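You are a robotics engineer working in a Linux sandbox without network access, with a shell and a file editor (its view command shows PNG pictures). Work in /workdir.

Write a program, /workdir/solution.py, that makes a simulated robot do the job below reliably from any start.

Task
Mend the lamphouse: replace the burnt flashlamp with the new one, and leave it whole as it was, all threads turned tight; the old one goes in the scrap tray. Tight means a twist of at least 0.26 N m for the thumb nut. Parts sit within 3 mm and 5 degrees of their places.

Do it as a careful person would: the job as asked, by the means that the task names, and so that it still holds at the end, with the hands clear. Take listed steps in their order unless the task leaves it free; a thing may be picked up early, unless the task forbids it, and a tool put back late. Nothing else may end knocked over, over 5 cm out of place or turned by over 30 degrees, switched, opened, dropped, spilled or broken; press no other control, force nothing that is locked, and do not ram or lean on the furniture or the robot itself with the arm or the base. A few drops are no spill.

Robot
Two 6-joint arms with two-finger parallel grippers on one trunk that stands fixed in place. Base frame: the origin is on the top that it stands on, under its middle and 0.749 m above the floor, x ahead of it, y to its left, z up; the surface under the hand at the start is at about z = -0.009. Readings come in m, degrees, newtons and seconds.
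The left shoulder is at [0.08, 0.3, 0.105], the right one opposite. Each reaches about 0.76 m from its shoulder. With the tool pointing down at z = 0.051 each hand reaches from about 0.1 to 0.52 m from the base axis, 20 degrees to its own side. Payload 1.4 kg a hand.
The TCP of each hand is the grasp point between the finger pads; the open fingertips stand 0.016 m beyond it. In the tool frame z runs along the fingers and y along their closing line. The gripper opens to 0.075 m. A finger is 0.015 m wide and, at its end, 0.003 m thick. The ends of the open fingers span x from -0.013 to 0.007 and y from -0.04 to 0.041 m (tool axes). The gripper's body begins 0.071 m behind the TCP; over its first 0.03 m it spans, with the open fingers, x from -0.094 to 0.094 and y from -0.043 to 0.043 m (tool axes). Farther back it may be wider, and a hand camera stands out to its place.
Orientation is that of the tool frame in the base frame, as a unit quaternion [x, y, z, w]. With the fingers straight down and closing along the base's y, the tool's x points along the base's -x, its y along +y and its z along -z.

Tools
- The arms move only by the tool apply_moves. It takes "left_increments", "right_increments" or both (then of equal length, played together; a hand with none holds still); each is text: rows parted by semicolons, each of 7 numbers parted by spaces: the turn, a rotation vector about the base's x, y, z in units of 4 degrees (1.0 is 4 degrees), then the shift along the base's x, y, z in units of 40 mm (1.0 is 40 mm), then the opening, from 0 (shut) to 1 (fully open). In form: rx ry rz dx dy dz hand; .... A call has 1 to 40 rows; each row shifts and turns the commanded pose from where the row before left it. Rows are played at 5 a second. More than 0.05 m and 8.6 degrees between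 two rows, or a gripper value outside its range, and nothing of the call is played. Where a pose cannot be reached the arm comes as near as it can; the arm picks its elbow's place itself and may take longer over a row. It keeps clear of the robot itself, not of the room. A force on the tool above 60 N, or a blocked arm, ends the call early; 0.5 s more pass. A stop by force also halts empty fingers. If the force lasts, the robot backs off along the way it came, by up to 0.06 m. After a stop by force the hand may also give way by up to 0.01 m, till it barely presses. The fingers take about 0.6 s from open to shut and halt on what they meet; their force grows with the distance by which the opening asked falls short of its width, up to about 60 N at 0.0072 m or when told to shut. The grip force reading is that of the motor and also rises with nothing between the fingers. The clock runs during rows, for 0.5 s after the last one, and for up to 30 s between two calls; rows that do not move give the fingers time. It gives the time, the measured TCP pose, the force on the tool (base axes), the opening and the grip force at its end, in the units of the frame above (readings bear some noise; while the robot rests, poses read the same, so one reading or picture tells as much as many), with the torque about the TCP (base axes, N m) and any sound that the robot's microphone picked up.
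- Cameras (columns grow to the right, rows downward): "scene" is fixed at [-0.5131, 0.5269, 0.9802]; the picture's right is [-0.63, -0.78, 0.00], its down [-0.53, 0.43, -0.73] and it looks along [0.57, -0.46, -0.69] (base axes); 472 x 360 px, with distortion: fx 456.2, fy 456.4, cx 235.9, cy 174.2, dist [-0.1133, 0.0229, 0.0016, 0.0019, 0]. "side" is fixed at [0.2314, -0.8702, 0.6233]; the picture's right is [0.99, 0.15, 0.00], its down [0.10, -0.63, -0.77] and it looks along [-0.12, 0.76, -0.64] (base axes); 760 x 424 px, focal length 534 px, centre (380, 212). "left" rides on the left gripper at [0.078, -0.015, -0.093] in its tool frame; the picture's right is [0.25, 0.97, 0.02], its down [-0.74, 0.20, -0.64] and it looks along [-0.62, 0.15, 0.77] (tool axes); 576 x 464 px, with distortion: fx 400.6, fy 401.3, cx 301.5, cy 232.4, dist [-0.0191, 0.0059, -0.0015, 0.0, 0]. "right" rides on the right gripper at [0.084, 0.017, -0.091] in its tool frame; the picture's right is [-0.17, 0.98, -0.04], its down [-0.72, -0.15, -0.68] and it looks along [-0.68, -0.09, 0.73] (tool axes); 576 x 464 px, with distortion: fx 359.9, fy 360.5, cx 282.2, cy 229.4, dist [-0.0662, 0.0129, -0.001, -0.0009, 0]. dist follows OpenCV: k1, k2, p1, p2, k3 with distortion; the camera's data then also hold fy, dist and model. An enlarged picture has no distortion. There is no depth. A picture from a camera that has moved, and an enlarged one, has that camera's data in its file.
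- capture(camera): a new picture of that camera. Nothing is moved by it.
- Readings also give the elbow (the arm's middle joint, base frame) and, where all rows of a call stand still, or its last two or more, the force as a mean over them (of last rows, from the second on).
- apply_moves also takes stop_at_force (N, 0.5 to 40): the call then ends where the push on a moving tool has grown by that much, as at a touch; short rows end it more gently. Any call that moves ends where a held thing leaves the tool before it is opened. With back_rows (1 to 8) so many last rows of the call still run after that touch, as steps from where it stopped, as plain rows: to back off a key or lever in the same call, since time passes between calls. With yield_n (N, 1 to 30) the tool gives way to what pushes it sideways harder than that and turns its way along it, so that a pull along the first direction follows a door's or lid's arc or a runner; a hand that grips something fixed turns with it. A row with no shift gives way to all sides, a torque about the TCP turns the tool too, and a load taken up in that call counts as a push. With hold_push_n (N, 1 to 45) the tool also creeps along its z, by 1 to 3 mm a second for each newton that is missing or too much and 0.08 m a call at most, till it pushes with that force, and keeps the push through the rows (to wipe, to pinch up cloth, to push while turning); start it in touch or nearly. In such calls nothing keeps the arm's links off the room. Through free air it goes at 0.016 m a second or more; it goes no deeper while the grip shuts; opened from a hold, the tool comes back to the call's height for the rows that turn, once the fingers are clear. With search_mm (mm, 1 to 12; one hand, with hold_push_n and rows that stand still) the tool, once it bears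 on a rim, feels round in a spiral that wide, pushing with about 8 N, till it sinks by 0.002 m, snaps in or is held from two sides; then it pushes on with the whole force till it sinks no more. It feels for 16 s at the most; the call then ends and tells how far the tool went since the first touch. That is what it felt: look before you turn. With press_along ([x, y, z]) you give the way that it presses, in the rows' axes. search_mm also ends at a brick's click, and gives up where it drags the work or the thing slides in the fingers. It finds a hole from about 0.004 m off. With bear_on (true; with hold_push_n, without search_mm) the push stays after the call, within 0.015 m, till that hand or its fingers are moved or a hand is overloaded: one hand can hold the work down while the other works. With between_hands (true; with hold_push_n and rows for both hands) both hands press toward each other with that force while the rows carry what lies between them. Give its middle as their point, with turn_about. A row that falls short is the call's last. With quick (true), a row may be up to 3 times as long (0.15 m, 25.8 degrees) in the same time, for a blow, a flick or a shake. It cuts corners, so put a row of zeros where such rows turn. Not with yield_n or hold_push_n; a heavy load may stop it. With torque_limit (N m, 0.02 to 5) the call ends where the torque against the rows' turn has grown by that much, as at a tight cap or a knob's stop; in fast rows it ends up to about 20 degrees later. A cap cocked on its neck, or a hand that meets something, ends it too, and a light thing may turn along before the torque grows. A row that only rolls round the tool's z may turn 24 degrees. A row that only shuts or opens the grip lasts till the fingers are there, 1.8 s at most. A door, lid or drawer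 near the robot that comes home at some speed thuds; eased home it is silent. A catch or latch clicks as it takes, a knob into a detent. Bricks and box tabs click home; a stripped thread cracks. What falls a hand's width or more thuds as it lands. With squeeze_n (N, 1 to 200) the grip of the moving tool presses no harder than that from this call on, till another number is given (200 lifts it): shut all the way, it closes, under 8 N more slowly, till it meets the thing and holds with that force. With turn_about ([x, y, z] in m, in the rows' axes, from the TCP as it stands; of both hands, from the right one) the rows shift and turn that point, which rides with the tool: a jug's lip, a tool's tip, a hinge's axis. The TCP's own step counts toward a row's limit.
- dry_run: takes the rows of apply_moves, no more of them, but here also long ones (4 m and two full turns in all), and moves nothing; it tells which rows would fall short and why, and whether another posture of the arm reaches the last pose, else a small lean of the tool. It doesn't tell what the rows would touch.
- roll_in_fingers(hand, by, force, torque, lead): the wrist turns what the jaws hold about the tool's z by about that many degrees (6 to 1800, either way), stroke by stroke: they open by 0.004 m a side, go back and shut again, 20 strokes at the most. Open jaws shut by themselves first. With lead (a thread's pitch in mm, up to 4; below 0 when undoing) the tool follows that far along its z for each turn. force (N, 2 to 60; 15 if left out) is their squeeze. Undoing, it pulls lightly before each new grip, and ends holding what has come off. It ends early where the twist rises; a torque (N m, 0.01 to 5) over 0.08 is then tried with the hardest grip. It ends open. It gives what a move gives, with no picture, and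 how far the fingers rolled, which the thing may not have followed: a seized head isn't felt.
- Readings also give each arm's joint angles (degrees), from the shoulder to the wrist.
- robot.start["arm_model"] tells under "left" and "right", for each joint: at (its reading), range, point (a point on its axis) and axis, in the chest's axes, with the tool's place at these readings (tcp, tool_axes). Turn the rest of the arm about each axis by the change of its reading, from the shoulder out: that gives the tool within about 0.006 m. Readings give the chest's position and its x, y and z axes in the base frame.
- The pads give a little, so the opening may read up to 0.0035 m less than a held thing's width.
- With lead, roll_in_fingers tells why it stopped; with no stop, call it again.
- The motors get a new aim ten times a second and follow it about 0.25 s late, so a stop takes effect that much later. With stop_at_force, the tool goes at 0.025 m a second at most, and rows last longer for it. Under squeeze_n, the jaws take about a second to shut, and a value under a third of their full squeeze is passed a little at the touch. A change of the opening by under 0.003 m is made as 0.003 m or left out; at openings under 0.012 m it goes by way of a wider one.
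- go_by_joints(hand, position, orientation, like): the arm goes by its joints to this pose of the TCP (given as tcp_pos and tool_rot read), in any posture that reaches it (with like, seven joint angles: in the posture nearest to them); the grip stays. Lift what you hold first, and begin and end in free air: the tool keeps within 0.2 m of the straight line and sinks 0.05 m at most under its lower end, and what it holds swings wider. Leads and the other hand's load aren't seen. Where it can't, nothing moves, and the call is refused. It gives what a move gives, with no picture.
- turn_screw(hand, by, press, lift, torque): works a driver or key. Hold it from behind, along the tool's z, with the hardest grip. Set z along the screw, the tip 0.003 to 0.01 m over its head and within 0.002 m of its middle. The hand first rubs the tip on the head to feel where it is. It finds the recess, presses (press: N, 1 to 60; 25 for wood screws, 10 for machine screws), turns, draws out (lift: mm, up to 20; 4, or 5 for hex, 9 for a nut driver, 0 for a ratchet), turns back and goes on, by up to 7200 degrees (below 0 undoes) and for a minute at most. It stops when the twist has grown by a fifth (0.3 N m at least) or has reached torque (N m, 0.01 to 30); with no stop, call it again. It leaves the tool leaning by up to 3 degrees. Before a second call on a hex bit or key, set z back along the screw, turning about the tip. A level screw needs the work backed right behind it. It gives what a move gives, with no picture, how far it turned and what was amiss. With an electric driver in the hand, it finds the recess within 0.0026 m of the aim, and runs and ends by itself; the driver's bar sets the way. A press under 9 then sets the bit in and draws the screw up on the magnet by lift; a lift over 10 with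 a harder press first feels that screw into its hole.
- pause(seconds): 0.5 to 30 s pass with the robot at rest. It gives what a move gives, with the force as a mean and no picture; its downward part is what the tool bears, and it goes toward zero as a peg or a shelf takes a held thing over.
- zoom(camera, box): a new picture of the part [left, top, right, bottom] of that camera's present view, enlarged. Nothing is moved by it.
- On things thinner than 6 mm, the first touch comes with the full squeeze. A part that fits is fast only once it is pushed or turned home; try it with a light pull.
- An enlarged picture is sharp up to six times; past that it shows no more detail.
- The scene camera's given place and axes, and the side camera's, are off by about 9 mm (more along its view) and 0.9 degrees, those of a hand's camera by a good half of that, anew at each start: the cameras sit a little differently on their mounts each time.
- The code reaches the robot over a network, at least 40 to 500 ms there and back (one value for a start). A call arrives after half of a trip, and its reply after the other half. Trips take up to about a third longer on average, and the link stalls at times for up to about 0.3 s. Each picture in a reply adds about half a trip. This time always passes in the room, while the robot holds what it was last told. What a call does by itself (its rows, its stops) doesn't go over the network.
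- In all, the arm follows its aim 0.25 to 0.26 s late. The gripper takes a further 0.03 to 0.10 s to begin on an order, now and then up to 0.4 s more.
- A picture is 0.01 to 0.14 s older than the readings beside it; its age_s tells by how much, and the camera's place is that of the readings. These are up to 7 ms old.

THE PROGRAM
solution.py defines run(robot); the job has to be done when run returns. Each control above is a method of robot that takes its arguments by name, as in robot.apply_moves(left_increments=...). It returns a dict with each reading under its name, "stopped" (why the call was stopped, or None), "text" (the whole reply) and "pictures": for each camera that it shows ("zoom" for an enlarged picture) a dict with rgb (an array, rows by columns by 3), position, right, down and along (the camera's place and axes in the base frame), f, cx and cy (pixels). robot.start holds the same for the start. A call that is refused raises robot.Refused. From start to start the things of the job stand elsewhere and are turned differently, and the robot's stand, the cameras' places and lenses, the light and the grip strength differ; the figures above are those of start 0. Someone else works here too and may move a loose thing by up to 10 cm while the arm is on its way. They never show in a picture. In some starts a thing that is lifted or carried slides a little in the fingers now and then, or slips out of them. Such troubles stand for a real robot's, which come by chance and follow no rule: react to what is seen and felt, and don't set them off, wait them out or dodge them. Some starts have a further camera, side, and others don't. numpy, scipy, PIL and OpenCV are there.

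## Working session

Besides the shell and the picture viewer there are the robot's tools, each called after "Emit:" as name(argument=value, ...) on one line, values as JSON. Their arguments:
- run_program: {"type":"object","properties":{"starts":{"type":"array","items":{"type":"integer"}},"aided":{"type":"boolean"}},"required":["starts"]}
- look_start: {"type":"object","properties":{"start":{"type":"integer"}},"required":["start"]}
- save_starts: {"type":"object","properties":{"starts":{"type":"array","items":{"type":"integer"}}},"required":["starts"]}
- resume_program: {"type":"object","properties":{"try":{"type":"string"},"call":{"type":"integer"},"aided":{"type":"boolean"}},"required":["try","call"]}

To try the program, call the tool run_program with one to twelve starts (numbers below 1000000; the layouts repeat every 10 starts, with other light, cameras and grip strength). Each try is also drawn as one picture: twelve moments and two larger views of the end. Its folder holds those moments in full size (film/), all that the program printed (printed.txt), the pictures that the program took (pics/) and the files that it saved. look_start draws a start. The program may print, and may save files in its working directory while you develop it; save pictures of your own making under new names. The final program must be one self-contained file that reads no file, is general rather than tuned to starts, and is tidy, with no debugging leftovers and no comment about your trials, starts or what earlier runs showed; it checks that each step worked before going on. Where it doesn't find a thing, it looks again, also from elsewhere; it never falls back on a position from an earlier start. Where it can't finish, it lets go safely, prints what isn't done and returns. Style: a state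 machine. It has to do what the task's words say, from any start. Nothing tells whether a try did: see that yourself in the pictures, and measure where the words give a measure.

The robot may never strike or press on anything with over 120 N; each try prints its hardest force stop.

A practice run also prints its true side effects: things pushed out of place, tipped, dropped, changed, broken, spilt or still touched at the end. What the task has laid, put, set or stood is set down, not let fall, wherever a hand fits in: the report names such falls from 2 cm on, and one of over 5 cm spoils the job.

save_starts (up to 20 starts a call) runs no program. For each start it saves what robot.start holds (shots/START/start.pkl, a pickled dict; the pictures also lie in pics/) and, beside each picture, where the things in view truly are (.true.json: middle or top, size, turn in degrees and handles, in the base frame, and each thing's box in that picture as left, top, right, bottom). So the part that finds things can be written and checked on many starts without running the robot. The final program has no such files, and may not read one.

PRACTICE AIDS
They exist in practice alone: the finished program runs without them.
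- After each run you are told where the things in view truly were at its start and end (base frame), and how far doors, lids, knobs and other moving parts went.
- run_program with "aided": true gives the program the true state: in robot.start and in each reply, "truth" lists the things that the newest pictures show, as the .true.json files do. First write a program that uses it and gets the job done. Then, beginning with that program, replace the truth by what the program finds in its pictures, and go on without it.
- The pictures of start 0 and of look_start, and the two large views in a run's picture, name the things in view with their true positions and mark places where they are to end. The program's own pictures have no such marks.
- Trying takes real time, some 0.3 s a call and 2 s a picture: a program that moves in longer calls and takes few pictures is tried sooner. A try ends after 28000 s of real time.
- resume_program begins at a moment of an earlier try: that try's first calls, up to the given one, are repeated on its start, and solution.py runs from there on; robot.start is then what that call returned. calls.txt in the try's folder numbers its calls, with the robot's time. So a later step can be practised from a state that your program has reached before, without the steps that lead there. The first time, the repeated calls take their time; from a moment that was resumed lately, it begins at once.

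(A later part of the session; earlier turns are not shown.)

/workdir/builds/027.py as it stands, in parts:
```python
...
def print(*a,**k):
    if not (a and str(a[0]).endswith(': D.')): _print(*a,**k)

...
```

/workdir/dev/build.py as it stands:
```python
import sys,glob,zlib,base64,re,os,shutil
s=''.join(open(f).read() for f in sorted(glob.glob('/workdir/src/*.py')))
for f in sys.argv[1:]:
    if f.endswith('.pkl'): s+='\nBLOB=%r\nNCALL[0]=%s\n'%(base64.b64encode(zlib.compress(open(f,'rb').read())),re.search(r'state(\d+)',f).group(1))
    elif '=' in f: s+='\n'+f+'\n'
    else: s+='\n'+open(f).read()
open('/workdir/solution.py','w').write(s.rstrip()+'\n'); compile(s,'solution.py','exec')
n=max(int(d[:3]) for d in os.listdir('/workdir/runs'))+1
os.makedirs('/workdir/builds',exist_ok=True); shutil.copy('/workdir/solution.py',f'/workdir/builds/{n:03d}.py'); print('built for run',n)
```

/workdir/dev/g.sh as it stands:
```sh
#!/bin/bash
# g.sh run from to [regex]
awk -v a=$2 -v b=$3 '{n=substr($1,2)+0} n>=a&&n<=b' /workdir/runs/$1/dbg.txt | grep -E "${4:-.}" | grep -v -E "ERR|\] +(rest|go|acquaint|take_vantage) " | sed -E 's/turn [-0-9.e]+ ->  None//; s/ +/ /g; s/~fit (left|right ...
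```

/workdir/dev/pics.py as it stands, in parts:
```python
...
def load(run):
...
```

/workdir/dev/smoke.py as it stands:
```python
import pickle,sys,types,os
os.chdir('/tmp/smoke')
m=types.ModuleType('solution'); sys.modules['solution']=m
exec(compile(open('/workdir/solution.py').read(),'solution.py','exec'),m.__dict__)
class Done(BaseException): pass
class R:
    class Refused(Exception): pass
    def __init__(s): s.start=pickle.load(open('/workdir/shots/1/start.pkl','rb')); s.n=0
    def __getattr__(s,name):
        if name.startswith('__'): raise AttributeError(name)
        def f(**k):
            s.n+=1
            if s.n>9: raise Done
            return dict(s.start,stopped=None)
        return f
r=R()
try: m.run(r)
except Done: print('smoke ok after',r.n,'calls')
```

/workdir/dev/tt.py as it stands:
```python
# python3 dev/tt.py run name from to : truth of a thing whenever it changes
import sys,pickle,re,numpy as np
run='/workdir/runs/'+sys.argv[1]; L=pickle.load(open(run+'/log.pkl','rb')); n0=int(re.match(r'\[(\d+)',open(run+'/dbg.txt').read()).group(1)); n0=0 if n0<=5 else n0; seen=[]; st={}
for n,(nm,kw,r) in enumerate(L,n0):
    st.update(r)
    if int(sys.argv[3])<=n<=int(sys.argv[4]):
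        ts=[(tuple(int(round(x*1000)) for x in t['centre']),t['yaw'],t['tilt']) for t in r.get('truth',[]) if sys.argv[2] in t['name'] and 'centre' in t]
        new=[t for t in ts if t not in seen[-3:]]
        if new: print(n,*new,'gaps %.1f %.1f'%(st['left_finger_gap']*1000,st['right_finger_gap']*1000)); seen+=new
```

```bash
cd /workdir; python3 dev/build.py dev/hooks.py && python3 dev/smoke.py | tail -1; rm -rf src_v6; cp -r src src_v6; cd dev; (OMP_NUM_THREADS=1 SRC=src_v6 setsid nohup python3 fuzz.py 340 560 2 > /tmp/z1 2>&1 &  OMP_NUM_THREADS=1 SRC=src_v6 setsid nohup python3 fuzz.py 341 560 2 > /tmp/z2 2>&1 &)
```

```text
built for run 35
smoke ok after 10 calls
```

Emit:
run_program(starts=[107,116,117,118,119,120,123,124,125,127,131,132], aided=true)

```text
start 107: the program ran to its end; ended at 1440 s after 1197 calls; force stops 0; side effects: none; picture: runs/035_start107/film.png
truly, at the start (base frame, m): lamphouse body middle [0.135, 0.062, 0.032], turned -102.0 degrees; new flashlamp middle [0.196, 0.397, 0.011], turned 110.0 degrees; reflector hood middle [0.135, 0.062, 0.04], turned -102.0 degrees; clamp plate middle [0.135, 0.062, 0.064], turned -102.0 degrees; thumb nut middle [0.154, 0.147, 0.071], turned -102.0 degrees; thumb nut middle [0.116, -0.024, 0.072], turned 102.0 degrees; scrap top [0.207, -0.234, -0.005], turned -93.0 degrees; lamp cradle middle [0.196, 0.396, 0.001], turned -70.0 degrees; scrap tray middle [0.207, -0.234, 0.005], turned -93.0 degrees; leaflet middle [0.373, 0.061, 0.123], turned -91.0 degrees; leaflet middle [0.573, 0.112, 0.123], turned 89.0 degrees; yellow coax plug middle [0.155, -0.59, -0.002], turned -91.0 degrees; white tray middle [0.773, -0.471, 0.007], turned 89.0 degrees; grating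 case middle [0.814, -0.25, 0.005], turned 125.0 degrees; yellow coax plug middle [0.154, -0.642, -0.002], turned -91.0 degrees
truly, at the end (base frame, m): lamphouse body middle [0.139, 0.063, 0.032], turned -106.0 degrees; new flashlamp middle [0.139, 0.062, 0.04], turned -105.0 degrees; reflector hood middle [0.138, 0.062, 0.04], turned -105.0 degrees; clamp plate middle [0.14, 0.063, 0.063], turned -106.0 degrees; thumb nut middle [0.162, 0.147, 0.071], turned 143.0 degrees; thumb nut middle [0.115, -0.022, 0.071], turned -153.0 degrees; burnt flashlamp middle [0.206, -0.236, 0.001], turned -93.0 degrees; scrap top [0.206, -0.234, -0.005], turned -93.0 degrees; lamp cradle middle [0.194, 0.396, 0.001], turned -70.0 degrees; yellow coax plug middle [0.155, -0.59, -0.002], turned -91.0 degrees; yellow coax plug middle [0.154, -0.642, -0.002], turned -91.0 degrees; yellow coax lead middle [0.051, -0.614, -0.007]; scrap tray middle [0.206, -0.234, 0.005], turned -93.0 degrees
truly, parts that move: white flat box left front ear turns from 90 (shut) to 0 (open) degrees: -0 at the start, -0 to -0 on the way, -0 at the end; white flat box left lid wing turns from 90 (shut) to 0 (open) degrees: 0 at the start, 0 to 0 on the way, 0 at the end
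While trying to tighten the second thumb nut: the lamphouse doesn't stay put as the second thumb nut is turned.
The lamphouse is mended. The thumb nuts took 0.71 and 0.57 N m.
sim 1439.6 calls 1197 real 2083 cpu 95

start 116: the program ran to its end; ended at 1516 s after 1072 calls; force stops 0; side effects: none; picture: runs/035_start116/film.png
truly, at the start (base frame, m): lamphouse body middle [0.231, 0.127, 0.038], turned -105.0 degrees; new flashlamp middle [0.25, 0.413, 0.016], turned 79.0 degrees; reflector hood middle [0.231, 0.127, 0.046], turned -105.0 degrees; clamp plate middle [0.231, 0.127, 0.071], turned -105.0 degrees; thumb nut middle [0.254, 0.215, 0.078], turned -105.0 degrees; thumb nut middle [0.208, 0.039, 0.079], turned -126.0 degrees; scrap top [0.189, -0.157, -0.001], turned -94.0 degrees; lamp cradle middle [0.251, 0.412, 0.006], turned -101.0 degrees; leaflet middle [0.395, 0.089, 0.127], turned -101.0 degrees; scrap tray middle [0.189, -0.157, 0.009], turned -94.0 degrees; leaflet middle [0.6, 0.105, 0.127], turned 79.0 degrees; white flat box left front ear middle [0.71, -0.109, -0.004], turned to -0.0 degrees (shut 90.0, open 0.0); grating case middle [0.783, -0.252, 0.008], turned 172.0 degrees; yellow coax plug middle [0.067, -0.513, 0.002], turned -101.0 degrees; white tray middle [0.742, -0.517, 0.011], turned 112.0 degrees; white flat box inner wall middle [0.799, -0.185, -0.004], turned to 0.0 degrees (shut 90.0, open 0.0)
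truly, at the end (base frame, m): lamphouse body middle [0.23, 0.127, 0.038], turned -104.0 degrees; new flashlamp middle [0.231, 0.127, 0.046], turned -104.0 degrees; reflector hood middle [0.231, 0.128, 0.046], turned -104.0 degrees; clamp plate middle [0.231, 0.127, 0.071], turned -105.0 degrees; thumb nut middle [0.253, 0.215, 0.078], turned -132.0 degrees; thumb nut middle [0.208, 0.038, 0.078], turned 28.0 degrees; burnt flashlamp middle [0.185, -0.156, 0.005], turned -94.0 degrees; scrap top [0.185, -0.157, -0.001], turned -94.0 degrees; yellow coax plug middle [0.067, -0.513, 0.002], turned -101.0 degrees; lamp cradle middle [0.251, 0.412, 0.006], turned -101.0 degrees; yellow coax plug middle [0.057, -0.564, 0.002], turned -101.0 degrees; yellow coax lead middle [-0.04, -0.519, -0.003]; scrap tray middle [0.185, -0.157, 0.009], turned -94.0 degrees
truly, parts that move: white flat box left front ear turns from 90 (shut) to 0 (open) degrees: -0 at the start, -0 to -0 on the way, -0 at the end; white flat box inner wall turns from 90 (shut) to 0 (open) degrees: 0 at the start, 0 to 0 on the way, 0 at the end
While trying to fit the reflector hood: the aim has moved.
The lamphouse is mended. The thumb nuts took 0.60 and 0.44 N m.
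sim 1515.9 calls 1072 real 1967 cpu 82

start 117: the program ran to its end; ended at 1769 s after 1118 calls; force stops 0; side effects: none; picture: runs/035_start117/film.png
truly, at the start (base frame, m): lamphouse body middle [0.135, 0.062, 0.032], turned -102.0 degrees; new flashlamp middle [0.196, 0.397, 0.011], turned 110.0 degrees; reflector hood middle [0.135, 0.062, 0.04], turned -102.0 degrees; clamp plate middle [0.135, 0.062, 0.064], turned -102.0 degrees; thumb nut middle [0.154, 0.147, 0.071], turned -102.0 degrees; thumb nut middle [0.116, -0.024, 0.072], turned 102.0 degrees; lamp cradle middle [0.196, 0.396, 0.001], turned -70.0 degrees; scrap tray middle [0.207, -0.234, 0.005], turned -93.0 degrees; leaflet middle [0.373, 0.061, 0.123], turned -91.0 degrees; leaflet middle [0.573, 0.112, 0.123], turned 89.0 degrees; yellow coax plug middle [0.155, -0.59, -0.002], turned -91.0 degrees; white tray middle [0.773, -0.471, 0.007], turned 89.0 degrees; grating case middle [0.814, -0.25, 0.005], turned 125.0 degrees; yellow coax plug middle [0.154, -0.642, -0.002], turned -91.0 degrees
truly, at the end (base frame, m): lamphouse body middle [0.135, 0.062, 0.032], turned -102.0 degrees; new flashlamp middle [0.135, 0.061, 0.04], turned -102.0 degrees; reflector hood middle [0.136, 0.061, 0.04], turned -102.0 degrees; clamp plate middle [0.134, 0.062, 0.063], turned -102.0 degrees; thumb nut middle [0.154, 0.147, 0.07], turned 1.0 degrees; thumb nut middle [0.116, -0.024, 0.071], turned -178.0 degrees; burnt flashlamp middle [0.207, -0.236, 0.001], turned -93.0 degrees; lamp cradle middle [0.195, 0.396, 0.001], turned -70.0 degrees; yellow coax plug middle [0.155, -0.59, -0.002], turned -91.0 degrees; yellow coax plug middle [0.154, -0.642, -0.002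], turned -91.0 degrees; yellow coax lead middle [0.051, -0.614, -0.007]; scrap tray middle [0.207, -0.234, 0.005], turned -93.0 degrees
truly, parts that move: white flat box left front ear turns from 90 (shut) to 0 (open) degrees: -0 at the start, -0 to -0 on the way, -0 at the end
The lamphouse is mended. The thumb nuts took 0.54 and 0.49 N m.
sim 1768.7 calls 1118 real 2232 cpu 105

start 118: the program ran to its end; ended at 1278 s after 1107 calls; force stops 0; side effects: none; picture: runs/035_start118/film.png
truly, at the start (base frame, m): lamphouse body middle [0.207, 0.04, 0.037], turned -103.0 degrees; new flashlamp middle [0.285, 0.358, 0.017], turned 132.0 degrees; reflector hood middle [0.207, 0.04, 0.044], turned -103.0 degrees; clamp plate middle [0.207, 0.04, 0.067], turned -103.0 degrees; thumb nut middle [0.226, 0.122, 0.076], turned 125.0 degrees; thumb nut middle [0.187, -0.042, 0.075], turned 174.0 degrees; lamp cradle middle [0.285, 0.358, 0.007], turned -48.0 degrees; scrap tray middle [0.198, -0.227, 0.011], turned -91.0 degrees; leaflet middle [0.381, 0.045, 0.13], turned -96.0 degrees; leaflet middle [0.584, 0.08, 0.13], turned 84.0 degrees; grating case middle [0.807, -0.316, 0.01], turned 129.0 degrees; yellow coax plug middle [0.109, -0.585, 0.004], turned -96.0 degrees; white flat box inner wall middle [0.809, -0.191, -0.002], turned to 0.0 degrees (shut 90.0, open 0.0)
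truly, at the end (base frame, m): lamphouse body middle [0.206, 0.04, 0.037], turned -104.0 degrees; new flashlamp middle [0.206, 0.041, 0.044], turned -103.0 degrees; reflector hood middle [0.206, 0.041, 0.044], turned -104.0 degrees; clamp plate middle [0.207, 0.04, 0.067], turned -104.0 degrees; thumb nut middle [0.226, 0.122, 0.074], turned 129.0 degrees; thumb nut middle [0.187, -0.042, 0.074], turned 147.0 degrees; burnt flashlamp middle [0.197, -0.229, 0.007], turned -91.0 degrees; yellow coax plug middle [0.109, -0.585, 0.004], turned -96.0 degrees; lamp cradle middle [0.283, 0.357, 0.007], turned -48.0 degrees; yellow coax plug middle [0.104, -0.636, 0.004], turned -96.0 degrees; yellow coax lead middle [0.003, -0.6, 0.0]; scrap tray middle [0.198, -0.228, 0.011], turned -91.0 degrees
truly, parts that move: white flat box inner wall turns from 90 (shut) to 0 (open) degrees: 0 at the start, 0 to 0 on the way, 0 at the end; white flat box left front ear turns from 90 (shut) to 0 (open) degrees: -0 at the start, -0 to -0 on the way, -0 at the end; white flat box left side turns from 90 (shut) to 0 (open) degrees: -0 at the start, -0 to -0 on the way, -0 at the end
The lamphouse is mended. The thumb nuts took 0.67 and 0.58 N m.
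sim 1278.3 calls 1107 real 1844 cpu 77

start 119: the program ran to its end; ended at 1150 s after 1021 calls; force stops 0; side effects: none; picture: runs/035_start119/film.png
truly, at the start (base frame, m): lamphouse body middle [0.236, 0.177, 0.037], turned -107.0 degrees; new flashlamp middle [0.23, 0.421, 0.015], turned 56.0 degrees; reflector hood middle [0.236, 0.177, 0.045], turned -107.0 degrees; clamp plate middle [0.236, 0.177, 0.07], turned -107.0 degrees; thumb nut middle [0.262, 0.264, 0.078], turned 35.0 degrees; thumb nut middle [0.209, 0.09, 0.078], turned 35.0 degrees; scrap top [0.168, -0.105, -0.002], turned -105.0 degrees; lamp cradle middle [0.23, 0.421, 0.005], turned -124.0 degrees; leaflet middle [0.395, 0.125, 0.127], turned -105.0 degrees; scrap tray middle [0.168, -0.105, 0.007], turned -105.0 degrees; white tray middle [0.627, -0.511, 0.008], turned 103.0 degrees; leaflet middle [0.601, 0.127, 0.127], turned 75.0 degrees; grating case middle [0.732, -0.283, 0.008], turned 138.0 degrees; white flat box left front ear middle [0.696, -0.094, -0.005], turned to -0.0 degrees (shut 90.0, open 0.0); white flat box inner wall middle [0.78, -0.175, -0.005], turned to 0.0 degrees (shut 90.0, open 0.0); white flat box wall top middle [0.787, -0.148, -0.005], turned to -0.0 degrees (shut 90.0, open 0.0)
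truly, at the end (base frame, m): lamphouse body middle [0.235, 0.177, 0.037], turned -108.0 degrees; new flashlamp middle [0.235, 0.176, 0.045], turned 72.0 degrees; reflector hood middle [0.235, 0.177, 0.045], turned -107.0 degrees; clamp plate middle [0.236, 0.176, 0.07], turned -108.0 degrees; thumb nut middle [0.263, 0.263, 0.077], turned -3.0 degrees; thumb nut middle [0.208, 0.09, 0.077], turned -120.0 degrees; scrap top [0.168, -0.105, -0.002], turned -105.0 degrees; lamp cradle middle [0.23, 0.421, 0.005], turned -123.0 degrees; yellow coax plug middle [0.027, -0.455, 0.001], turned -105.0 degrees; yellow coax plug middle [0.014, -0.505, 0.001], turned -105.0 degrees; yellow coax lead middle [-0.08, -0.453, -0.003]; scrap tray middle [0.168, -0.105, 0.007], turned -105.0 degrees; leaflet middle [0.395, 0.125, 0.127], turned -105.0 degrees
truly, parts that move: white flat box left front ear turns from 90 (shut) to 0 (open) degrees: -0 at the start, -0 to -0 on the way, -0 at the end; white flat box inner wall turns from 90 (shut) to 0 (open) degrees: 0 at the start, 0 to 0 on the way, 0 at the end; white flat box wall top turns from 90 (shut) to 0 (open) degrees: -0 at the start, -0 to -0 on the way, -0 at the end; white flat box left lid wing turns from 90 (shut) to 0 (open) degrees: 0 at the start, 0 to 0 on the way, 0 at the end
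The lamphouse is mended. The thumb nuts took 0.56 and 0.46 N m.
sim 1150.3 calls 1021 real 1714 cpu 98

start 120: the program ran to its end; ended at 1347 s after 1235 calls; force stops 0; side effects: none; picture: runs/035_start120/film.png
truly, at the start (base frame, m): lamphouse body middle [0.197, -0.145, 0.033], turned -71.0 degrees; new flashlamp middle [0.114, 0.125, 0.012], turned 58.0 degrees; reflector hood middle [0.197, -0.145, 0.04], turned -71.0 degrees; clamp plate middle [0.197, -0.145, 0.064], turned -71.0 degrees; thumb nut middle [0.169, -0.062, 0.073], turned 103.0 degrees; thumb nut middle [0.226, -0.227, 0.072], turned -31.0 degrees; scrap top [0.269, -0.371, -0.005], turned -78.0 degrees; scrap tray middle [0.269, -0.371, 0.005], turned -78.0 degrees; leaflet middle [0.379, -0.069, 0.124], turned -81.0 degrees; leaflet middle [0.567, 0.015, 0.124], turned 99.0 degrees; lamp cradle middle [0.114, 0.125, 0.001], turned -122.0 degrees; white flat box left lid wing middle [0.705, 0.168, -0.007], turned to 0.0 degrees (shut 90.0, open 0.0); cage parts tray middle [0.528, 0.611, 0.008], turned -81.0 degrees; white flat box lid flap middle [0.782, 0.275, -0.007], turned to 0.0 degrees (shut 90.0, open 0.0); white flat box lid middle [0.796, 0.179, -0.007], turned to 0.0 degrees (shut 90.0, open 0.0)
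truly, at the end (base frame, m): lamphouse body middle [0.197, -0.145, 0.033], turned -72.0 degrees; new flashlamp middle [0.197, -0.144, 0.04], turned -72.0 degrees; reflector hood middle [0.197, -0.144, 0.04], turned -72.0 degrees; clamp plate middle [0.198, -0.145, 0.064], turned -72.0 degrees; thumb nut middle [0.17, -0.062, 0.071], turned -85.0 degrees; thumb nut middle [0.223, -0.228, 0.071], turned 94.0 degrees; burnt flashlamp middle [0.265, -0.371, 0.001], turned -81.0 degrees; scrap top [0.257, -0.373, -0.005], turned -82.0 degrees; scrap tray middle [0.257, -0.373, 0.005], turned -82.0 degrees; yellow coax plug middle [0.273, -0.747, -0.002], turned -81.0 degrees; yellow coax lead middle [0.174, -0.788, -0.006]; lamp cradle middle [0.115, 0.124, 0.001], turned -122.0 degrees; yellow coax plug middle [0.281, -0.798, -0.002], turned -81.0 degrees; cage plate middle [0.216, 0.837, -0.003], turned -87.0 degrees; cage parts tray middle [0.528, 0.611, 0.008], turned -81.0 degrees; head plate middle [0.31, 0.851, 0.0], turned -78.0 degrees
truly, parts that move: white flat box left lid wing turns from 90 (shut) to 0 (open) degrees: 0 at the start, 0 to 0 on the way, 0 at the end; white flat box lid flap turns from 90 (shut) to 0 (open) degrees: 0 at the start, 0 to 0 on the way, 0 at the end; white flat box lid turns from 90 (shut) to 0 (open) degrees: 0 at the start, 0 to 0 on the way, 0 at the end
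While trying to lift off the reflector hood: the right hand was stopped: stopped in row 5 (right hand): the held thing left the tool; the commanded pose is now the measured one.
While trying to fit the reflector hood: the right hand was stopped: stopped in row 6 (right hand): the held thing left the tool; the commanded pose is now the measured one.
The lamphouse is mended. The thumb nuts took 0.51 and 0.60 N m.
sim 1346.8 calls 1235 real 2023 cpu 113

start 123: the program ran to its end; ended at 1455 s after 1092 calls; force stops 0; side effects: none; picture: runs/035_start123/film.png
truly, at the start (base frame, m): lamphouse body middle [0.16, 0.123, 0.04], turned -100.0 degrees; new flashlamp middle [0.212, 0.374, 0.018], turned 72.0 degrees; reflector hood middle [0.16, 0.123, 0.048], turned -100.0 degrees; clamp plate middle [0.16, 0.123, 0.073], turned -100.0 degrees; thumb nut middle [0.175, 0.213, 0.082], turned 171.0 degrees; thumb nut middle [0.145, 0.033, 0.08], turned -100.0 degrees; scrap top [0.18, -0.135, 0.0], turned -96.0 degrees; lamp cradle middle [0.213, 0.374, 0.007], turned -108.0 degrees; leaflet middle [0.389, 0.102, 0.129], turned -101.0 degrees; scrap tray middle [0.18, -0.135, 0.01], turned -96.0 degrees; leaflet middle [0.595, 0.117, 0.129], turned 79.0 degrees; white flat box left front ear middle [0.703, -0.098, -0.002], turned to -0.0 degrees (shut 90.0, open 0.0); white tray middle [0.67, -0.544, 0.011], turned 52.0 degrees; grating case middle [0.774, -0.256, 0.011], turned -160.0 degrees; yellow coax plug middle [0.057, -0.498, 0.003], turned -101.0 degrees; white flat box inner wall middle [0.792, -0.174, -0.002], turned to 0.0 degrees (shut 90.0, open 0.0)
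truly, at the end (base frame, m): lamphouse body middle [0.161, 0.124, 0.04], turned -101.0 degrees; new flashlamp middle [0.161, 0.124, 0.048], turned -100.0 degrees; reflector hood middle [0.161, 0.124, 0.048], turned -101.0 degrees; clamp plate middle [0.162, 0.123, 0.073], turned -101.0 degrees; thumb nut middle [0.178, 0.214, 0.08], turned 82.0 degrees; thumb nut middle [0.144, 0.034, 0.08], turned -94.0 degrees; burnt flashlamp middle [0.179, -0.136, 0.007], turned -97.0 degrees; scrap top [0.179, -0.134, 0.0], turned -96.0 degrees; yellow coax plug middle [0.057, -0.498, 0.003], turned -101.0 degrees; lamp cradle middle [0.212, 0.374, 0.007], turned -107.0 degrees; yellow coax plug middle [0.047, -0.549, 0.003], turned -101.0 degrees; yellow coax lead middle [-0.05, -0.503, -0.001]; scrap tray middle [0.179, -0.134, 0.01], turned -96.0 degrees; leaflet middle [0.389, 0.102, 0.129], turned -101.0 degrees
truly, parts that move: white flat box left front ear turns from 90 (shut) to 0 (open) degrees: -0 at the start, -0 to -0 on the way, -0 at the end; white flat box inner wall turns from 90 (shut) to 0 (open) degrees: 0 at the start, 0 to 0 on the way, 0 at the end
The lamphouse is mended. The thumb nuts took 0.63 and 0.50 N m.
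sim 1454.5 calls 1092 real 2090 cpu 111

start 124: the program ran to its end; ended at 1270 s after 1072 calls; force stops 0; side effects: none; picture: runs/035_start124/film.png
truly, at the start (base frame, m): 
truly, at the end (base frame, m): lamphouse body middle [0.216, 0.112, 0.035], turned -97.0 degrees; new flashlamp middle [0.216, 0.111, 0.042], turned -97.0 degrees; reflector hood middle [0.217, 0.113, 0.042], turned -97.0 degrees; clamp plate middle [0.216, 0.111, 0.064], turned -97.0 degrees; thumb nut middle [0.225, 0.192, 0.07], turned 62.0 degrees; thumb nut middle [0.206, 0.032, 0.07], turned -64.0 degrees; yellow coax plug middle [0.076, -0.575, 0.003], turned -100.0 degrees; lamp cradle middle [0.276, 0.338, 0.006], turned -103.0 degrees; yellow coax plug middle [0.067, -0.626, 0.003], turned -100.0 degrees; yellow coax lead middle [-0.03, -0.583, -0.001]; scrap tray middle [0.188, -0.206, 0.009], turned -94.0 degrees
The lamphouse is mended. The thumb nuts took 0.50 and 0.55 N m.
sim 1269.9 calls 1072 real 1910 cpu 108

start 125: the program ran to its end; ended at 1747 s after 1361 calls; force stops 0; side effects: none; picture: runs/035_start125/film.png
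truly, at the start (base frame, m): lamphouse body middle [0.186, 0.088, 0.034], turned -91.0 degrees; new flashlamp middle [0.187, 0.361, 0.015], turned 99.0 degrees; reflector hood middle [0.186, 0.088, 0.041], turned -91.0 degrees; clamp plate middle [0.186, 0.089, 0.063], turned -91.0 degrees; thumb nut middle [0.188, 0.169, 0.069], turned -91.0 degrees; thumb nut middle [0.185, 0.008, 0.07], turned 151.0 degrees; scrap top [0.206, -0.189, 0.0], turned -92.0 degrees; lamp cradle middle [0.187, 0.361, 0.005], turned -81.0 degrees; scrap tray middle [0.206, -0.189, 0.01], turned -92.0 degrees; leaflet middle [0.378, 0.084, 0.128], turned -92.0 degrees; leaflet middle [0.579, 0.13, 0.128], turned 88.0 degrees; yellow coax plug middle [0.144, -0.561, 0.003], turned -92.0 degrees; white tray middle [0.765, -0.458, 0.011], turned 88.0 degrees
truly, at the end (base frame, m): lamphouse body middle [0.183, 0.089, 0.034], turned -95.0 degrees; new flashlamp middle [0.184, 0.088, 0.041], turned -95.0 degrees; reflector hood middle [0.184, 0.09, 0.041], turned -95.0 degrees; clamp plate middle [0.184, 0.089, 0.063], turned -95.0 degrees; thumb nut middle [0.19, 0.169, 0.07], turned 36.0 degrees; thumb nut middle [0.177, 0.009, 0.069], turned 13.0 degrees; burnt flashlamp middle [0.204, -0.19, 0.006], turned -93.0 degrees; scrap top [0.206, -0.189, 0.0], turned -92.0 degrees; yellow coax plug middle [0.144, -0.561, 0.003], turned -92.0 degrees; lamp cradle middle [0.184, 0.36, 0.005], turned -81.0 degrees; yellow coax plug middle [0.142, -0.613, 0.003], turned -92.0 degrees; yellow coax lead middle [0.04, -0.583, -0.002]; scrap tray middle [0.206, -0.189, 0.01], turned -92.0 degrees; leaflet middle [0.378, 0.084, 0.128], turned -92.0 degrees
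truly, parts that move: white flat box left front ear turns from 90 (shut) to 0 (open) degrees: -0 at the start, -0 to -0 on the way, -0 at the end
While trying to fit the clamp plate: the left hand was stopped: stopped in row 4 (left hand): the held thing left the tool; the commanded pose is now the measured one.
While trying to try both thumb nuts again: the lamphouse doesn't stay put as the first thumb nut is turned.
The lamphouse is mended. The thumb nuts took 0.44 and 0.69 N m.
sim 1747.0 calls 1361 real 2568 cpu 116

start 127: the program ran to its end; ended at 1331 s after 1142 calls; force stops 0; side effects: none; picture: runs/035_start127/film.png
truly, at the start (base frame, m): lamphouse body middle [0.135, 0.062, 0.032], turned -102.0 degrees; new flashlamp middle [0.196, 0.397, 0.011], turned 110.0 degrees; reflector hood middle [0.135, 0.062, 0.04], turned -102.0 degrees; clamp plate middle [0.135, 0.062, 0.064], turned -102.0 degrees; thumb nut middle [0.154, 0.147, 0.071], turned -102.0 degrees; thumb nut middle [0.116, -0.024, 0.072], turned 102.0 degrees; scrap top [0.207, -0.234, -0.005], turned -93.0 degrees; lamp cradle middle [0.196, 0.396, 0.001], turned -70.0 degrees; scrap tray middle [0.207, -0.234, 0.005], turned -93.0 degrees; leaflet middle [0.373, 0.061, 0.123], turned -91.0 degrees; leaflet middle [0.573, 0.112, 0.123], turned 89.0 degrees; yellow coax plug middle [0.155, -0.59, -0.002], turned -91.0 degrees; white flat box left front ear middle [0.718, -0.079, -0.008], turned to -0.0 degrees (shut 90.0, open 0.0); white tray middle [0.773, -0.471, 0.007], turned 89.0 degrees; grating case middle [0.814, -0.25, 0.005], turned 125.0 degrees; yellow coax plug middle [0.154, -0.642, -0.002], turned -91.0 degrees
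truly, at the end (base frame, m): lamphouse body middle [0.135, 0.062, 0.032], turned -102.0 degrees; new flashlamp middle [0.135, 0.061, 0.04], turned -102.0 degrees; reflector hood middle [0.135, 0.062, 0.04], turned -102.0 degrees; clamp plate middle [0.135, 0.061, 0.063], turned -103.0 degrees; thumb nut middle [0.154, 0.147, 0.071], turned 151.0 degrees; thumb nut middle [0.116, -0.024, 0.071], turned 157.0 degrees; lamp cradle middle [0.195, 0.396, 0.001], turned -70.0 degrees; yellow coax plug middle [0.155, -0.59, -0.002], turned -91.0 degrees; yellow coax plug middle [0.154, -0.642, -0.002], turned -91.0 degrees; yellow coax lead middle [0.051, -0.614, -0.007]; scrap tray middle [0.207, -0.234, 0.005], turned -93.0 degrees
truly, parts that move: white flat box left front ear turns from 90 (shut) to 0 (open) degrees: -0 at the start, -0 to -0 on the way, -0 at the end
While trying to fit the reflector hood: the aim has moved.
The lamphouse is mended. The thumb nuts took 0.62 and 0.48 N m.
sim 1331.2 calls 1142 real 2025 cpu 123

start 131: the program ran to its end; ended at 1338 s after 1216 calls; force stops 0; side effects: none; picture: runs/035_start131/film.png
truly, at the start (base frame, m): lamphouse body middle [0.182, 0.236, 0.028], turned -112.0 degrees; new flashlamp middle [0.244, 0.429, 0.009], turned 28.0 degrees; reflector hood middle [0.182, 0.236, 0.035], turned -112.0 degrees; clamp plate middle [0.182, 0.236, 0.057], turned -112.0 degrees; thumb nut middle [0.211, 0.309, 0.063], turned -112.0 degrees; thumb nut middle [0.152, 0.163, 0.064], turned 12.0 degrees; scrap top [0.163, -0.085, -0.006], turned -101.0 degrees; leaflet middle [0.378, 0.164, 0.123], turned -102.0 degrees; lamp cradle middle [0.244, 0.428, 0.0], turned -152.0 degrees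; leaflet middle [0.584, 0.177, 0.123], turned 78.0 degrees; white tray middle [0.669, -0.435, 0.004], turned 78.0 degrees; scrap tray middle [0.163, -0.085, 0.004], turned -101.0 degrees; grating case middle [0.742, -0.183, 0.004], turned 161.0 degrees; yellow coax plug middle [0.04, -0.433, -0.002], turned -102.0 degrees; white flat box left front ear middle [0.69, -0.039, -0.008], turned to -0.0 degrees (shut 90.0, open 0.0); white flat box inner wall middle [0.778, -0.117, -0.008], turned to 0.0 degrees (shut 90.0, open 0.0)
truly, at the end (base frame, m): lamphouse body middle [0.181, 0.236, 0.028], turned -112.0 degrees; reflector hood middle [0.181, 0.236, 0.035], turned -112.0 degrees; clamp plate middle [0.18, 0.236, 0.056], turned -112.0 degrees; thumb nut middle [0.211, 0.309, 0.062], turned -150.0 degrees; thumb nut middle [0.151, 0.163, 0.063], turned 161.0 degrees; scrap top [0.163, -0.085, -0.006], turned -101.0 degrees; lamp cradle middle [0.243, 0.429, 0.0], turned -152.0 degrees; yellow coax plug middle [0.04, -0.433, -0.002], turned -102.0 degrees; yellow coax plug middle [0.029, -0.483, -0.002], turned -102.0 degrees; yellow coax lead middle [-0.067, -0.437, -0.007]; leaflet middle [0.378, 0.164, 0.123], turned -102.0 degrees; scrap tray middle [0.163, -0.085, 0.004], turned -101.0 degrees
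truly, parts that move: white flat box left front ear turns from 90 (shut) to 0 (open) degrees: -0 at the start, -0 to -0 on the way, -0 at the end; white flat box inner wall turns from 90 (shut) to 0 (open) degrees: 0 at the start, 0 to 0 on the way, 0 at the end; white flat box left lid wing turns from 90 (shut) to 0 (open) degrees: 0 at the start, 0 to 0 on the way, 0 at the end
The lamphouse is mended. The thumb nuts took 0.52 and 0.46 N m.
sim 1338.4 calls 1216 real 2153 cpu 98

start 132: the program ran to its end; ended at 1926 s after 1205 calls; force stops 0; side effects: none; picture: runs/035_start132/film.png
truly, at the start (base frame, m): lamphouse body middle [0.153, 0.0, 0.036], turned -82.0 degrees; new flashlamp middle [0.186, 0.252, 0.015], turned 129.0 degrees; reflector hood middle [0.153, 0.0, 0.044], turned -82.0 degrees; clamp plate middle [0.153, 0.0, 0.068], turned -82.0 degrees; thumb nut middle [0.14, 0.089, 0.078], turned -164.0 degrees; thumb nut middle [0.166, -0.088, 0.077], turned 45.0 degrees; scrap top [0.239, -0.321, -0.002], turned -78.0 degrees; lamp cradle middle [0.187, 0.252, 0.004], turned -51.0 degrees; scrap tray middle [0.239, -0.321, 0.007], turned -78.0 degrees; leaflet middle [0.353, -0.034, 0.127], turned -81.0 degrees; leaflet middle [0.541, 0.052, 0.127], turned 99.0 degrees; yellow coax plug middle [0.252, -0.712, 0.001], turned -81.0 degrees; cage parts tray middle [0.443, 0.607, 0.012], turned -112.0 degrees; yellow coax plug middle [0.26, -0.763, 0.001], turned -81.0 degrees; white flat box left lid wing middle [0.677, 0.206, -0.005], turned to 0.0 degrees (shut 90.0, open 0.0); yellow coax lead middle [0.154, -0.754, -0.003]
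truly, at the end (base frame, m): lamphouse body middle [0.153, 0.0, 0.036], turned -82.0 degrees; new flashlamp middle [0.152, 0.0, 0.044], turned 98.0 degrees; reflector hood middle [0.152, 0.0, 0.044], turned -82.0 degrees; clamp plate middle [0.152, 0.001, 0.068], turned -82.0 degrees; thumb nut middle [0.14, 0.089, 0.075], turned 148.0 degrees; thumb nut middle [0.165, -0.088, 0.076], turned -107.0 degrees; burnt flashlamp middle [0.236, -0.323, 0.004], turned -77.0 degrees; scrap top [0.239, -0.321, -0.002], turned -78.0 degrees; scrap tray middle [0.239, -0.321, 0.007], turned -78.0 degrees; lamp cradle middle [0.186, 0.251, 0.004], turned -51.0 degrees; yellow coax plug middle [0.252, -0.712, 0.001], turned -81.0 degrees; yellow coax lead middle [0.154, -0.754, -0.003]; yellow coax plug middle [0.26, -0.763, 0.001], turned -81.0 degrees; cage parts tray middle [0.443, 0.607, 0.012], turned -112.0 degrees; cage plate middle [0.089, 0.856, 0.0], turned -77.0 degrees; cage plate middle [0.183, 0.871, 0.0], turned -87.0 degrees
truly, parts that move: white flat box left lid wing turns from 90 (shut) to 0 (open) degrees: 0 at the start, 0 to 0 on the way, 0 at the end; white flat box left front ear turns from 90 (shut) to 0 (open) degrees: -0 at the start, -0 to -0 on the way, -0 at the end
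The lamphouse is mended. The thumb nuts took 0.50 and 0.48 N m.
sim 1925.9 calls 1205 real 2765 cpu 102
```

```bash
cd /workdir; cat /tmp/z1 /tmp/z2 | wc -l; cat /tmp/z1 /tmp/z2 | grep -c -v '| $'; cat /tmp/z1 /tmp/z2 | grep 'FAIL\|CRASH' | cut -c1-480; cat /tmp/z1 /tmp/z2 | grep -v 'FAIL' | sed 's/.*| //' | tr '.' '\n' | sed 's/^ //' | sort | uniq -c | sort -rn | head -14; cat > dev/last.py <<'E'
import sys,pickle,glob
for d in sorted(glob.glob('/workdir/runs/'+sys.argv[1])):
    L=pickle.load(open(d+'/log.pkl','rb')); s={}
    for n,(nm,kw,r) in enumerate(L):
        for t in r.get('truth',[]):
            if 'flashlamp' in t['name'] or t['name'] in('scrap tray','lamphouse body'): s[t['name']]=(n,[round(x*1000) for x in t['centre']])
    print(d[-3:],len(L),*[f'{k[:5]} {v[0]} {v[1]}' for k,v in sorted(s.items())])
E
python3 dev/last.py '035*' | grep "^119\|^124\|^127\|^131"; python3 dev/tt.py 035_start120 'scrap tray' 0 2000 | head -20
```

```text
2
2
      2 bash: line 669: setsid: command not found
119 1022 burnt 1021 [163, -107, 4] lamph 1021 [235, 177, 37] new f 1021 [235, 176, 45] scrap 1021 [168, -105, 7]
124 1073 burnt 1072 [189, -207, 6] lamph 1072 [216, 112, 35] new f 1072 [216, 111, 42] scrap 1072 [188, -206, 9]
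127 1143 burnt 1142 [199, -235, 1] lamph 1142 [135, 62, 32] new f 1142 [135, 61, 40] scrap 1142 [207, -234, 5]
131 1217 burnt 1216 [166, -86, 0] lamph 1216 [181, 236, 28] new f 504 [182, 236, 35] scrap 1216 [163, -85, 4]
0 ((269, -371, 5), -78.0, 0) gaps 75.1 75.1
378 ((262, -372, 5), -78.0, 0) gaps 75.1 25.2
443 ((258, -373, 5), -81.0, 0) gaps 75.1 28.6
496 ((257, -373, 5), -81.0, 0) gaps 75.1 34.7
502 ((257, -373, 5), -82.0, 0) gaps 75.1 34.7
```

```bash
cd /workdir/dev; (OMP_NUM_THREADS=1 SRC=src_v6 nohup python3 fuzz.py 340 500 2 > /tmp/z1 2>&1 &  OMP_NUM_THREADS=1 SRC=src_v6 nohup python3 fuzz.py 341 500 2 > /tmp/z2 2>&1 &) ; cd ..; bash dev/g.sh 035_start120 362 382 'place|lay|touch|release|fit' | cut -c1-140; bash dev/g.sh 035_start120 430 446 'pick|place|adopt|clasp|draw|====' | cut -c1-140; python3 - <<'E'
import pickle,numpy as np
L=pickle.load(open('/workdir/runs/035_start120/log.pkl','rb'))
for n in range(364,380):
    nm,kw,r=L[n]
    print(n,nm,r.get('right_tcp_pos'),r.get('right_finger_gap'),r.get('right_force'),[(t['name'][:5],[round(x*1000) for x in t['centre']]) for t in r.get('truth',[]) if t['name'] in('scrap tray','burnt flashlamp')])
E
sleep 5; pgrep -fc fuzz.py
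```

```text
[365] ~ 0.85 z=1.1 d=0.7mm/0.2 | hlamp=0.85/27
[365] place R scrap_tray
[369] ~ 0.92 z=0.9 d=0.2mm/0.2 | hlamp=0.92/41
[369] ~ 0.86 z=3.1 d=2.5mm/0.2 | tray=0.86/16
[369] lay R
[371] ~ 0.89 z=0.6 d=0.0mm/0.2 | hlamp=0.89/40
[376] touch_down R -> 0.003378 push 7.7 off [ 0.5 -0. -3.4 0. 0.2 0.1]
[376] release R burnt_flashlamp
[380] ~ 0.92 z=7.9 d=5.8mm/0.7 | tray=0.97/18 hlamp=0.89/50
[380] ~ 0.92 z=2.5 d=6.4mm/0.1 | tray=0.97/18 hlamp=0.89/49
[380] ===== 8 fit the new flashlamp failures 0 scale 1.022
[437] clasp R reflector_hood -> gap 34.7 of 34.5
[437] adopt R reflector_hood -> hold [-12. 0. -22.7 0. 7.7 0. ] q [-22.2 22.1 106.3 48.5 80.1 104.8]
[440] draw_up R 0.004 12 -> True push -5.8
[441] place R lamphouse
[443] ===== 9 fit the reflector hood failures 1 scale 1.022
364 apply_moves [0.1911, -0.1317, 0.0692] 0.0092 [-0.1, -0.2, -1.0] [('burnt', [197, -145, 59]), ('scrap', [269, -371, 5])]
365 capture None None None [('burnt', [197, -145, 59]), ('scrap', [269, -371, 5])]
366 dry_run None None None [('burnt', [197, -145, 59]), ('scrap', [269, -371, 5])]
367 apply_moves [0.2697, -0.3677, 0.0587] 0.0092 [0.0, -0.8, 0.0] [('burnt', [269, -371, 50]), ('scrap', [269, -371, 5])]
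368 go_by_joints [0.2693, -0.368, 0.0587] 0.0092 [1.2, 0.5, -0.7] [('burnt', [268, -372, 50]), ('scrap', [269, -371, 5])]
369 capture None None None [('burnt', [268, -372, 50]), ('scrap', [269, -371, 5])]
370 apply_moves [0.2712, -0.3691, 0.0278] 0.0092 [-0.1, 0.3, 0.3] [('burnt', [271, -373, 20]), ('scrap', [269, -371, 5])]
371 capture None None None [('burnt', [271, -373, 20]), ('scrap', [269, -371, 5])]
372 apply_moves [0.2687, -0.3656, 0.0193] 0.0092 [0.0, 0.2, -0.2] [('burnt', [268, -369, 11]), ('scrap', [269, -371, 5])]
373 apply_moves [0.2709, -0.3678, 0.0153] 0.0092 [-0.4, 0.8, -0.5] [('burnt', [270, -371, 7]), ('scrap', [269, -371, 5])]
374 apply_moves [0.2695, -0.3672, 0.0132] 0.0092 [0.9, -0.6, 2.4] [('burnt', [269, -370, 5]), ('scrap', [269, -371, 5])]
375 apply_moves [0.2696, -0.367, 0.013] 0.0092 [-2.2, -0.2, 5.3] [('burnt', [269, -370, 5]), ('scrap', [269, -371, 5])]
376 apply_moves [0.2696, -0.3671, 0.0127] 0.0092 [-0.7, -0.3, 7.7] [('burnt', [269, -370, 5]), ('scrap', [269, -371, 5])]
377 apply_moves [0.2697, -0.3669, 0.0132] 0.0092 [-0.3, -0.2, 2.5] [('burnt', [269, -370, 5]), ('scrap', [269, -371, 5])]
378 apply_moves [0.2703, -0.3662, 0.0138] 0.0252 [-0.5, -0.9, 1.3] [('burnt', [267, -371, 1]), ('scrap', [262, -372, 5])]
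379 apply_moves [0.2686, -0.3648, 0.0445] 0.0252 [-0.6, -0.3, -0.2] [('burnt', [267, -371, 1]), ('scrap', [262, -372, 5])]
2
```

```bash
cd /workdir; sed -n 1,40p src/10_geometry.py; grep -n -i "trial\|start [0-9]\|run [0-9]\|debug\|todo\|earlier run\|print(" src/*.py; python3 - <<'E'
import re,glob,ast,collections
s=''.join(open(f).read() for f in sorted(glob.glob('/workdir/src/*.py')))
t=ast.parse(s); names=[n.name for n in ast.walk(t) if isinstance(n,(ast.FunctionDef,ast.ClassDef))]
names+=[x.id for n in t.body if isinstance(n,ast.Assign) for g in n.targets for x in ast.walk(g) if isinstance(x,ast.Name)]
names+=[n.attr for n in ast.walk(t) if isinstance(n,ast.Attribute) and isinstance(n.ctx,ast.Store)]
print('unused:',[n for n in set(names) if len(re.findall(r'\b'+n+r'\b',s))<2])
E
sleep 560; cat /tmp/z1 /tmp/z2 | wc -l
```

```text
"""Replaces the burnt flashlamp in the lamphouse.

Job, at the end of this file, is the state machine. Its steps use Eyes, which fit models of the things to the
pictures, Hands and Spanner, which carry parts and turn nuts, and Room, which finds free ways for the arms.
"""

import cv2
import numpy as np
from scipy import ndimage
from scipy.sparse.csgraph import dijkstra
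from scipy.spatial import ConvexHull
from scipy.spatial.distance import cdist
from scipy.spatial.transform import Rotation

MM = 0.001
DEG = np.pi / 180
TURN = 2 * np.pi
EX, EY, EZ = np.eye(3)


class Trouble(Exception):
    """A step did not work out."""


# ----------------------------------------------------------------------------- rigid motions
# Poses are 4 x 4 matrices. These functions also take stacks of their arguments.

def rot(v):
    v = np.asarray(v, float)
    return Rotation.from_rotvec(v.reshape(-1, 3)).as_matrix().reshape(v.shape + (3,))


def rotvec(R):
    w = np.stack([R[..., 2, 1] - R[..., 1, 2], R[..., 0, 2] - R[..., 2, 0], R[..., 1, 0] - R[..., 0, 1]], -1)
    return unit(w) * np.arctan2(norm(w), R[..., 0, 0] + R[..., 1, 1] + R[..., 2, 2] - 1)[..., None]


def pose(p=(0, 0, 0), R=np.eye(3)):
    T = np.zeros(np.broadcast_shapes(np.shape(p)[:-1], R.shape[:-2]) + (4, 4))
    T[..., :3, :3], T[..., :3, 3], T[..., 3, 3] = R, p, 1
src/90_job.py:166:            print(f"While trying to {name}: {trouble}.")
src/90_job.py:183:        print("Not done: " + "; ".join(name for name, _ in self.STATES[self.state:-1]) + ".")
src/90_job.py:191:            print("The lamphouse is mended. The thumb nuts took {:.2f} and {:.2f} N m.".format(*self.twists.values()))
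unused: []
50
```

```bash
while pgrep -f "python3 fuzz.py 34[01]" >/dev/null; do sleep 10; done; cat /tmp/z1 /tmp/z2 | wc -l
```

```text
50
```

```bash
pgrep -fa fuzz.py | cut -c1-100; sleep 500; cat /tmp/z1 /tmp/z2 | wc -l; cat /tmp/z1 /tmp/z2 | grep 'FAIL\|CRASH' | cut -c1-480; cat /tmp/z1 /tmp/z2 | grep -v 'FAIL' | sed 's/.*| //' | tr '.' '\n' | sed 's/^ //' | sort | uniq -c | sort -rn | head -14
```

```text
131
389 FAIL 11s low 12 harsh 5 slip 16 reflector hood->[505. 383.] | fit the reflector hood: there is no room for the left hand. fit the reflector hood: there is no room for the left hand. fit the reflector hood: there is no room for the left hand. fit the reflector hood: there is no room for the left hand.
399 FAIL 11s low 12 harsh 1 slip 99 reflector hood->[525. 408.] | fit the reflector hood: there is no room for the left hand. fit the reflector hood: there is no room for the left hand. fit the reflector hood: there is no room for the left hand. fit the reflector hood: there is no room for the left hand.
    129 
      3 screw on the first thumb nut: the left hand was stopped: out of reach
      3 fit the clamp plate: there is no room for the left hand
      1 tighten the first thumb nut: the left hand was stopped: out of reach
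      1 loosen the second thumb nut: the left hand was stopped: out of reach
      1 lift off the reflector hood: the left hand was stopped: out of reach
      1 lift off the clamp plate: the left hand was stopped: out of reach
      1 fit the new flashlamp: the left hand was stopped: out of reach
      1 draw the second thumb nut snug: there is no room for the right hand
```

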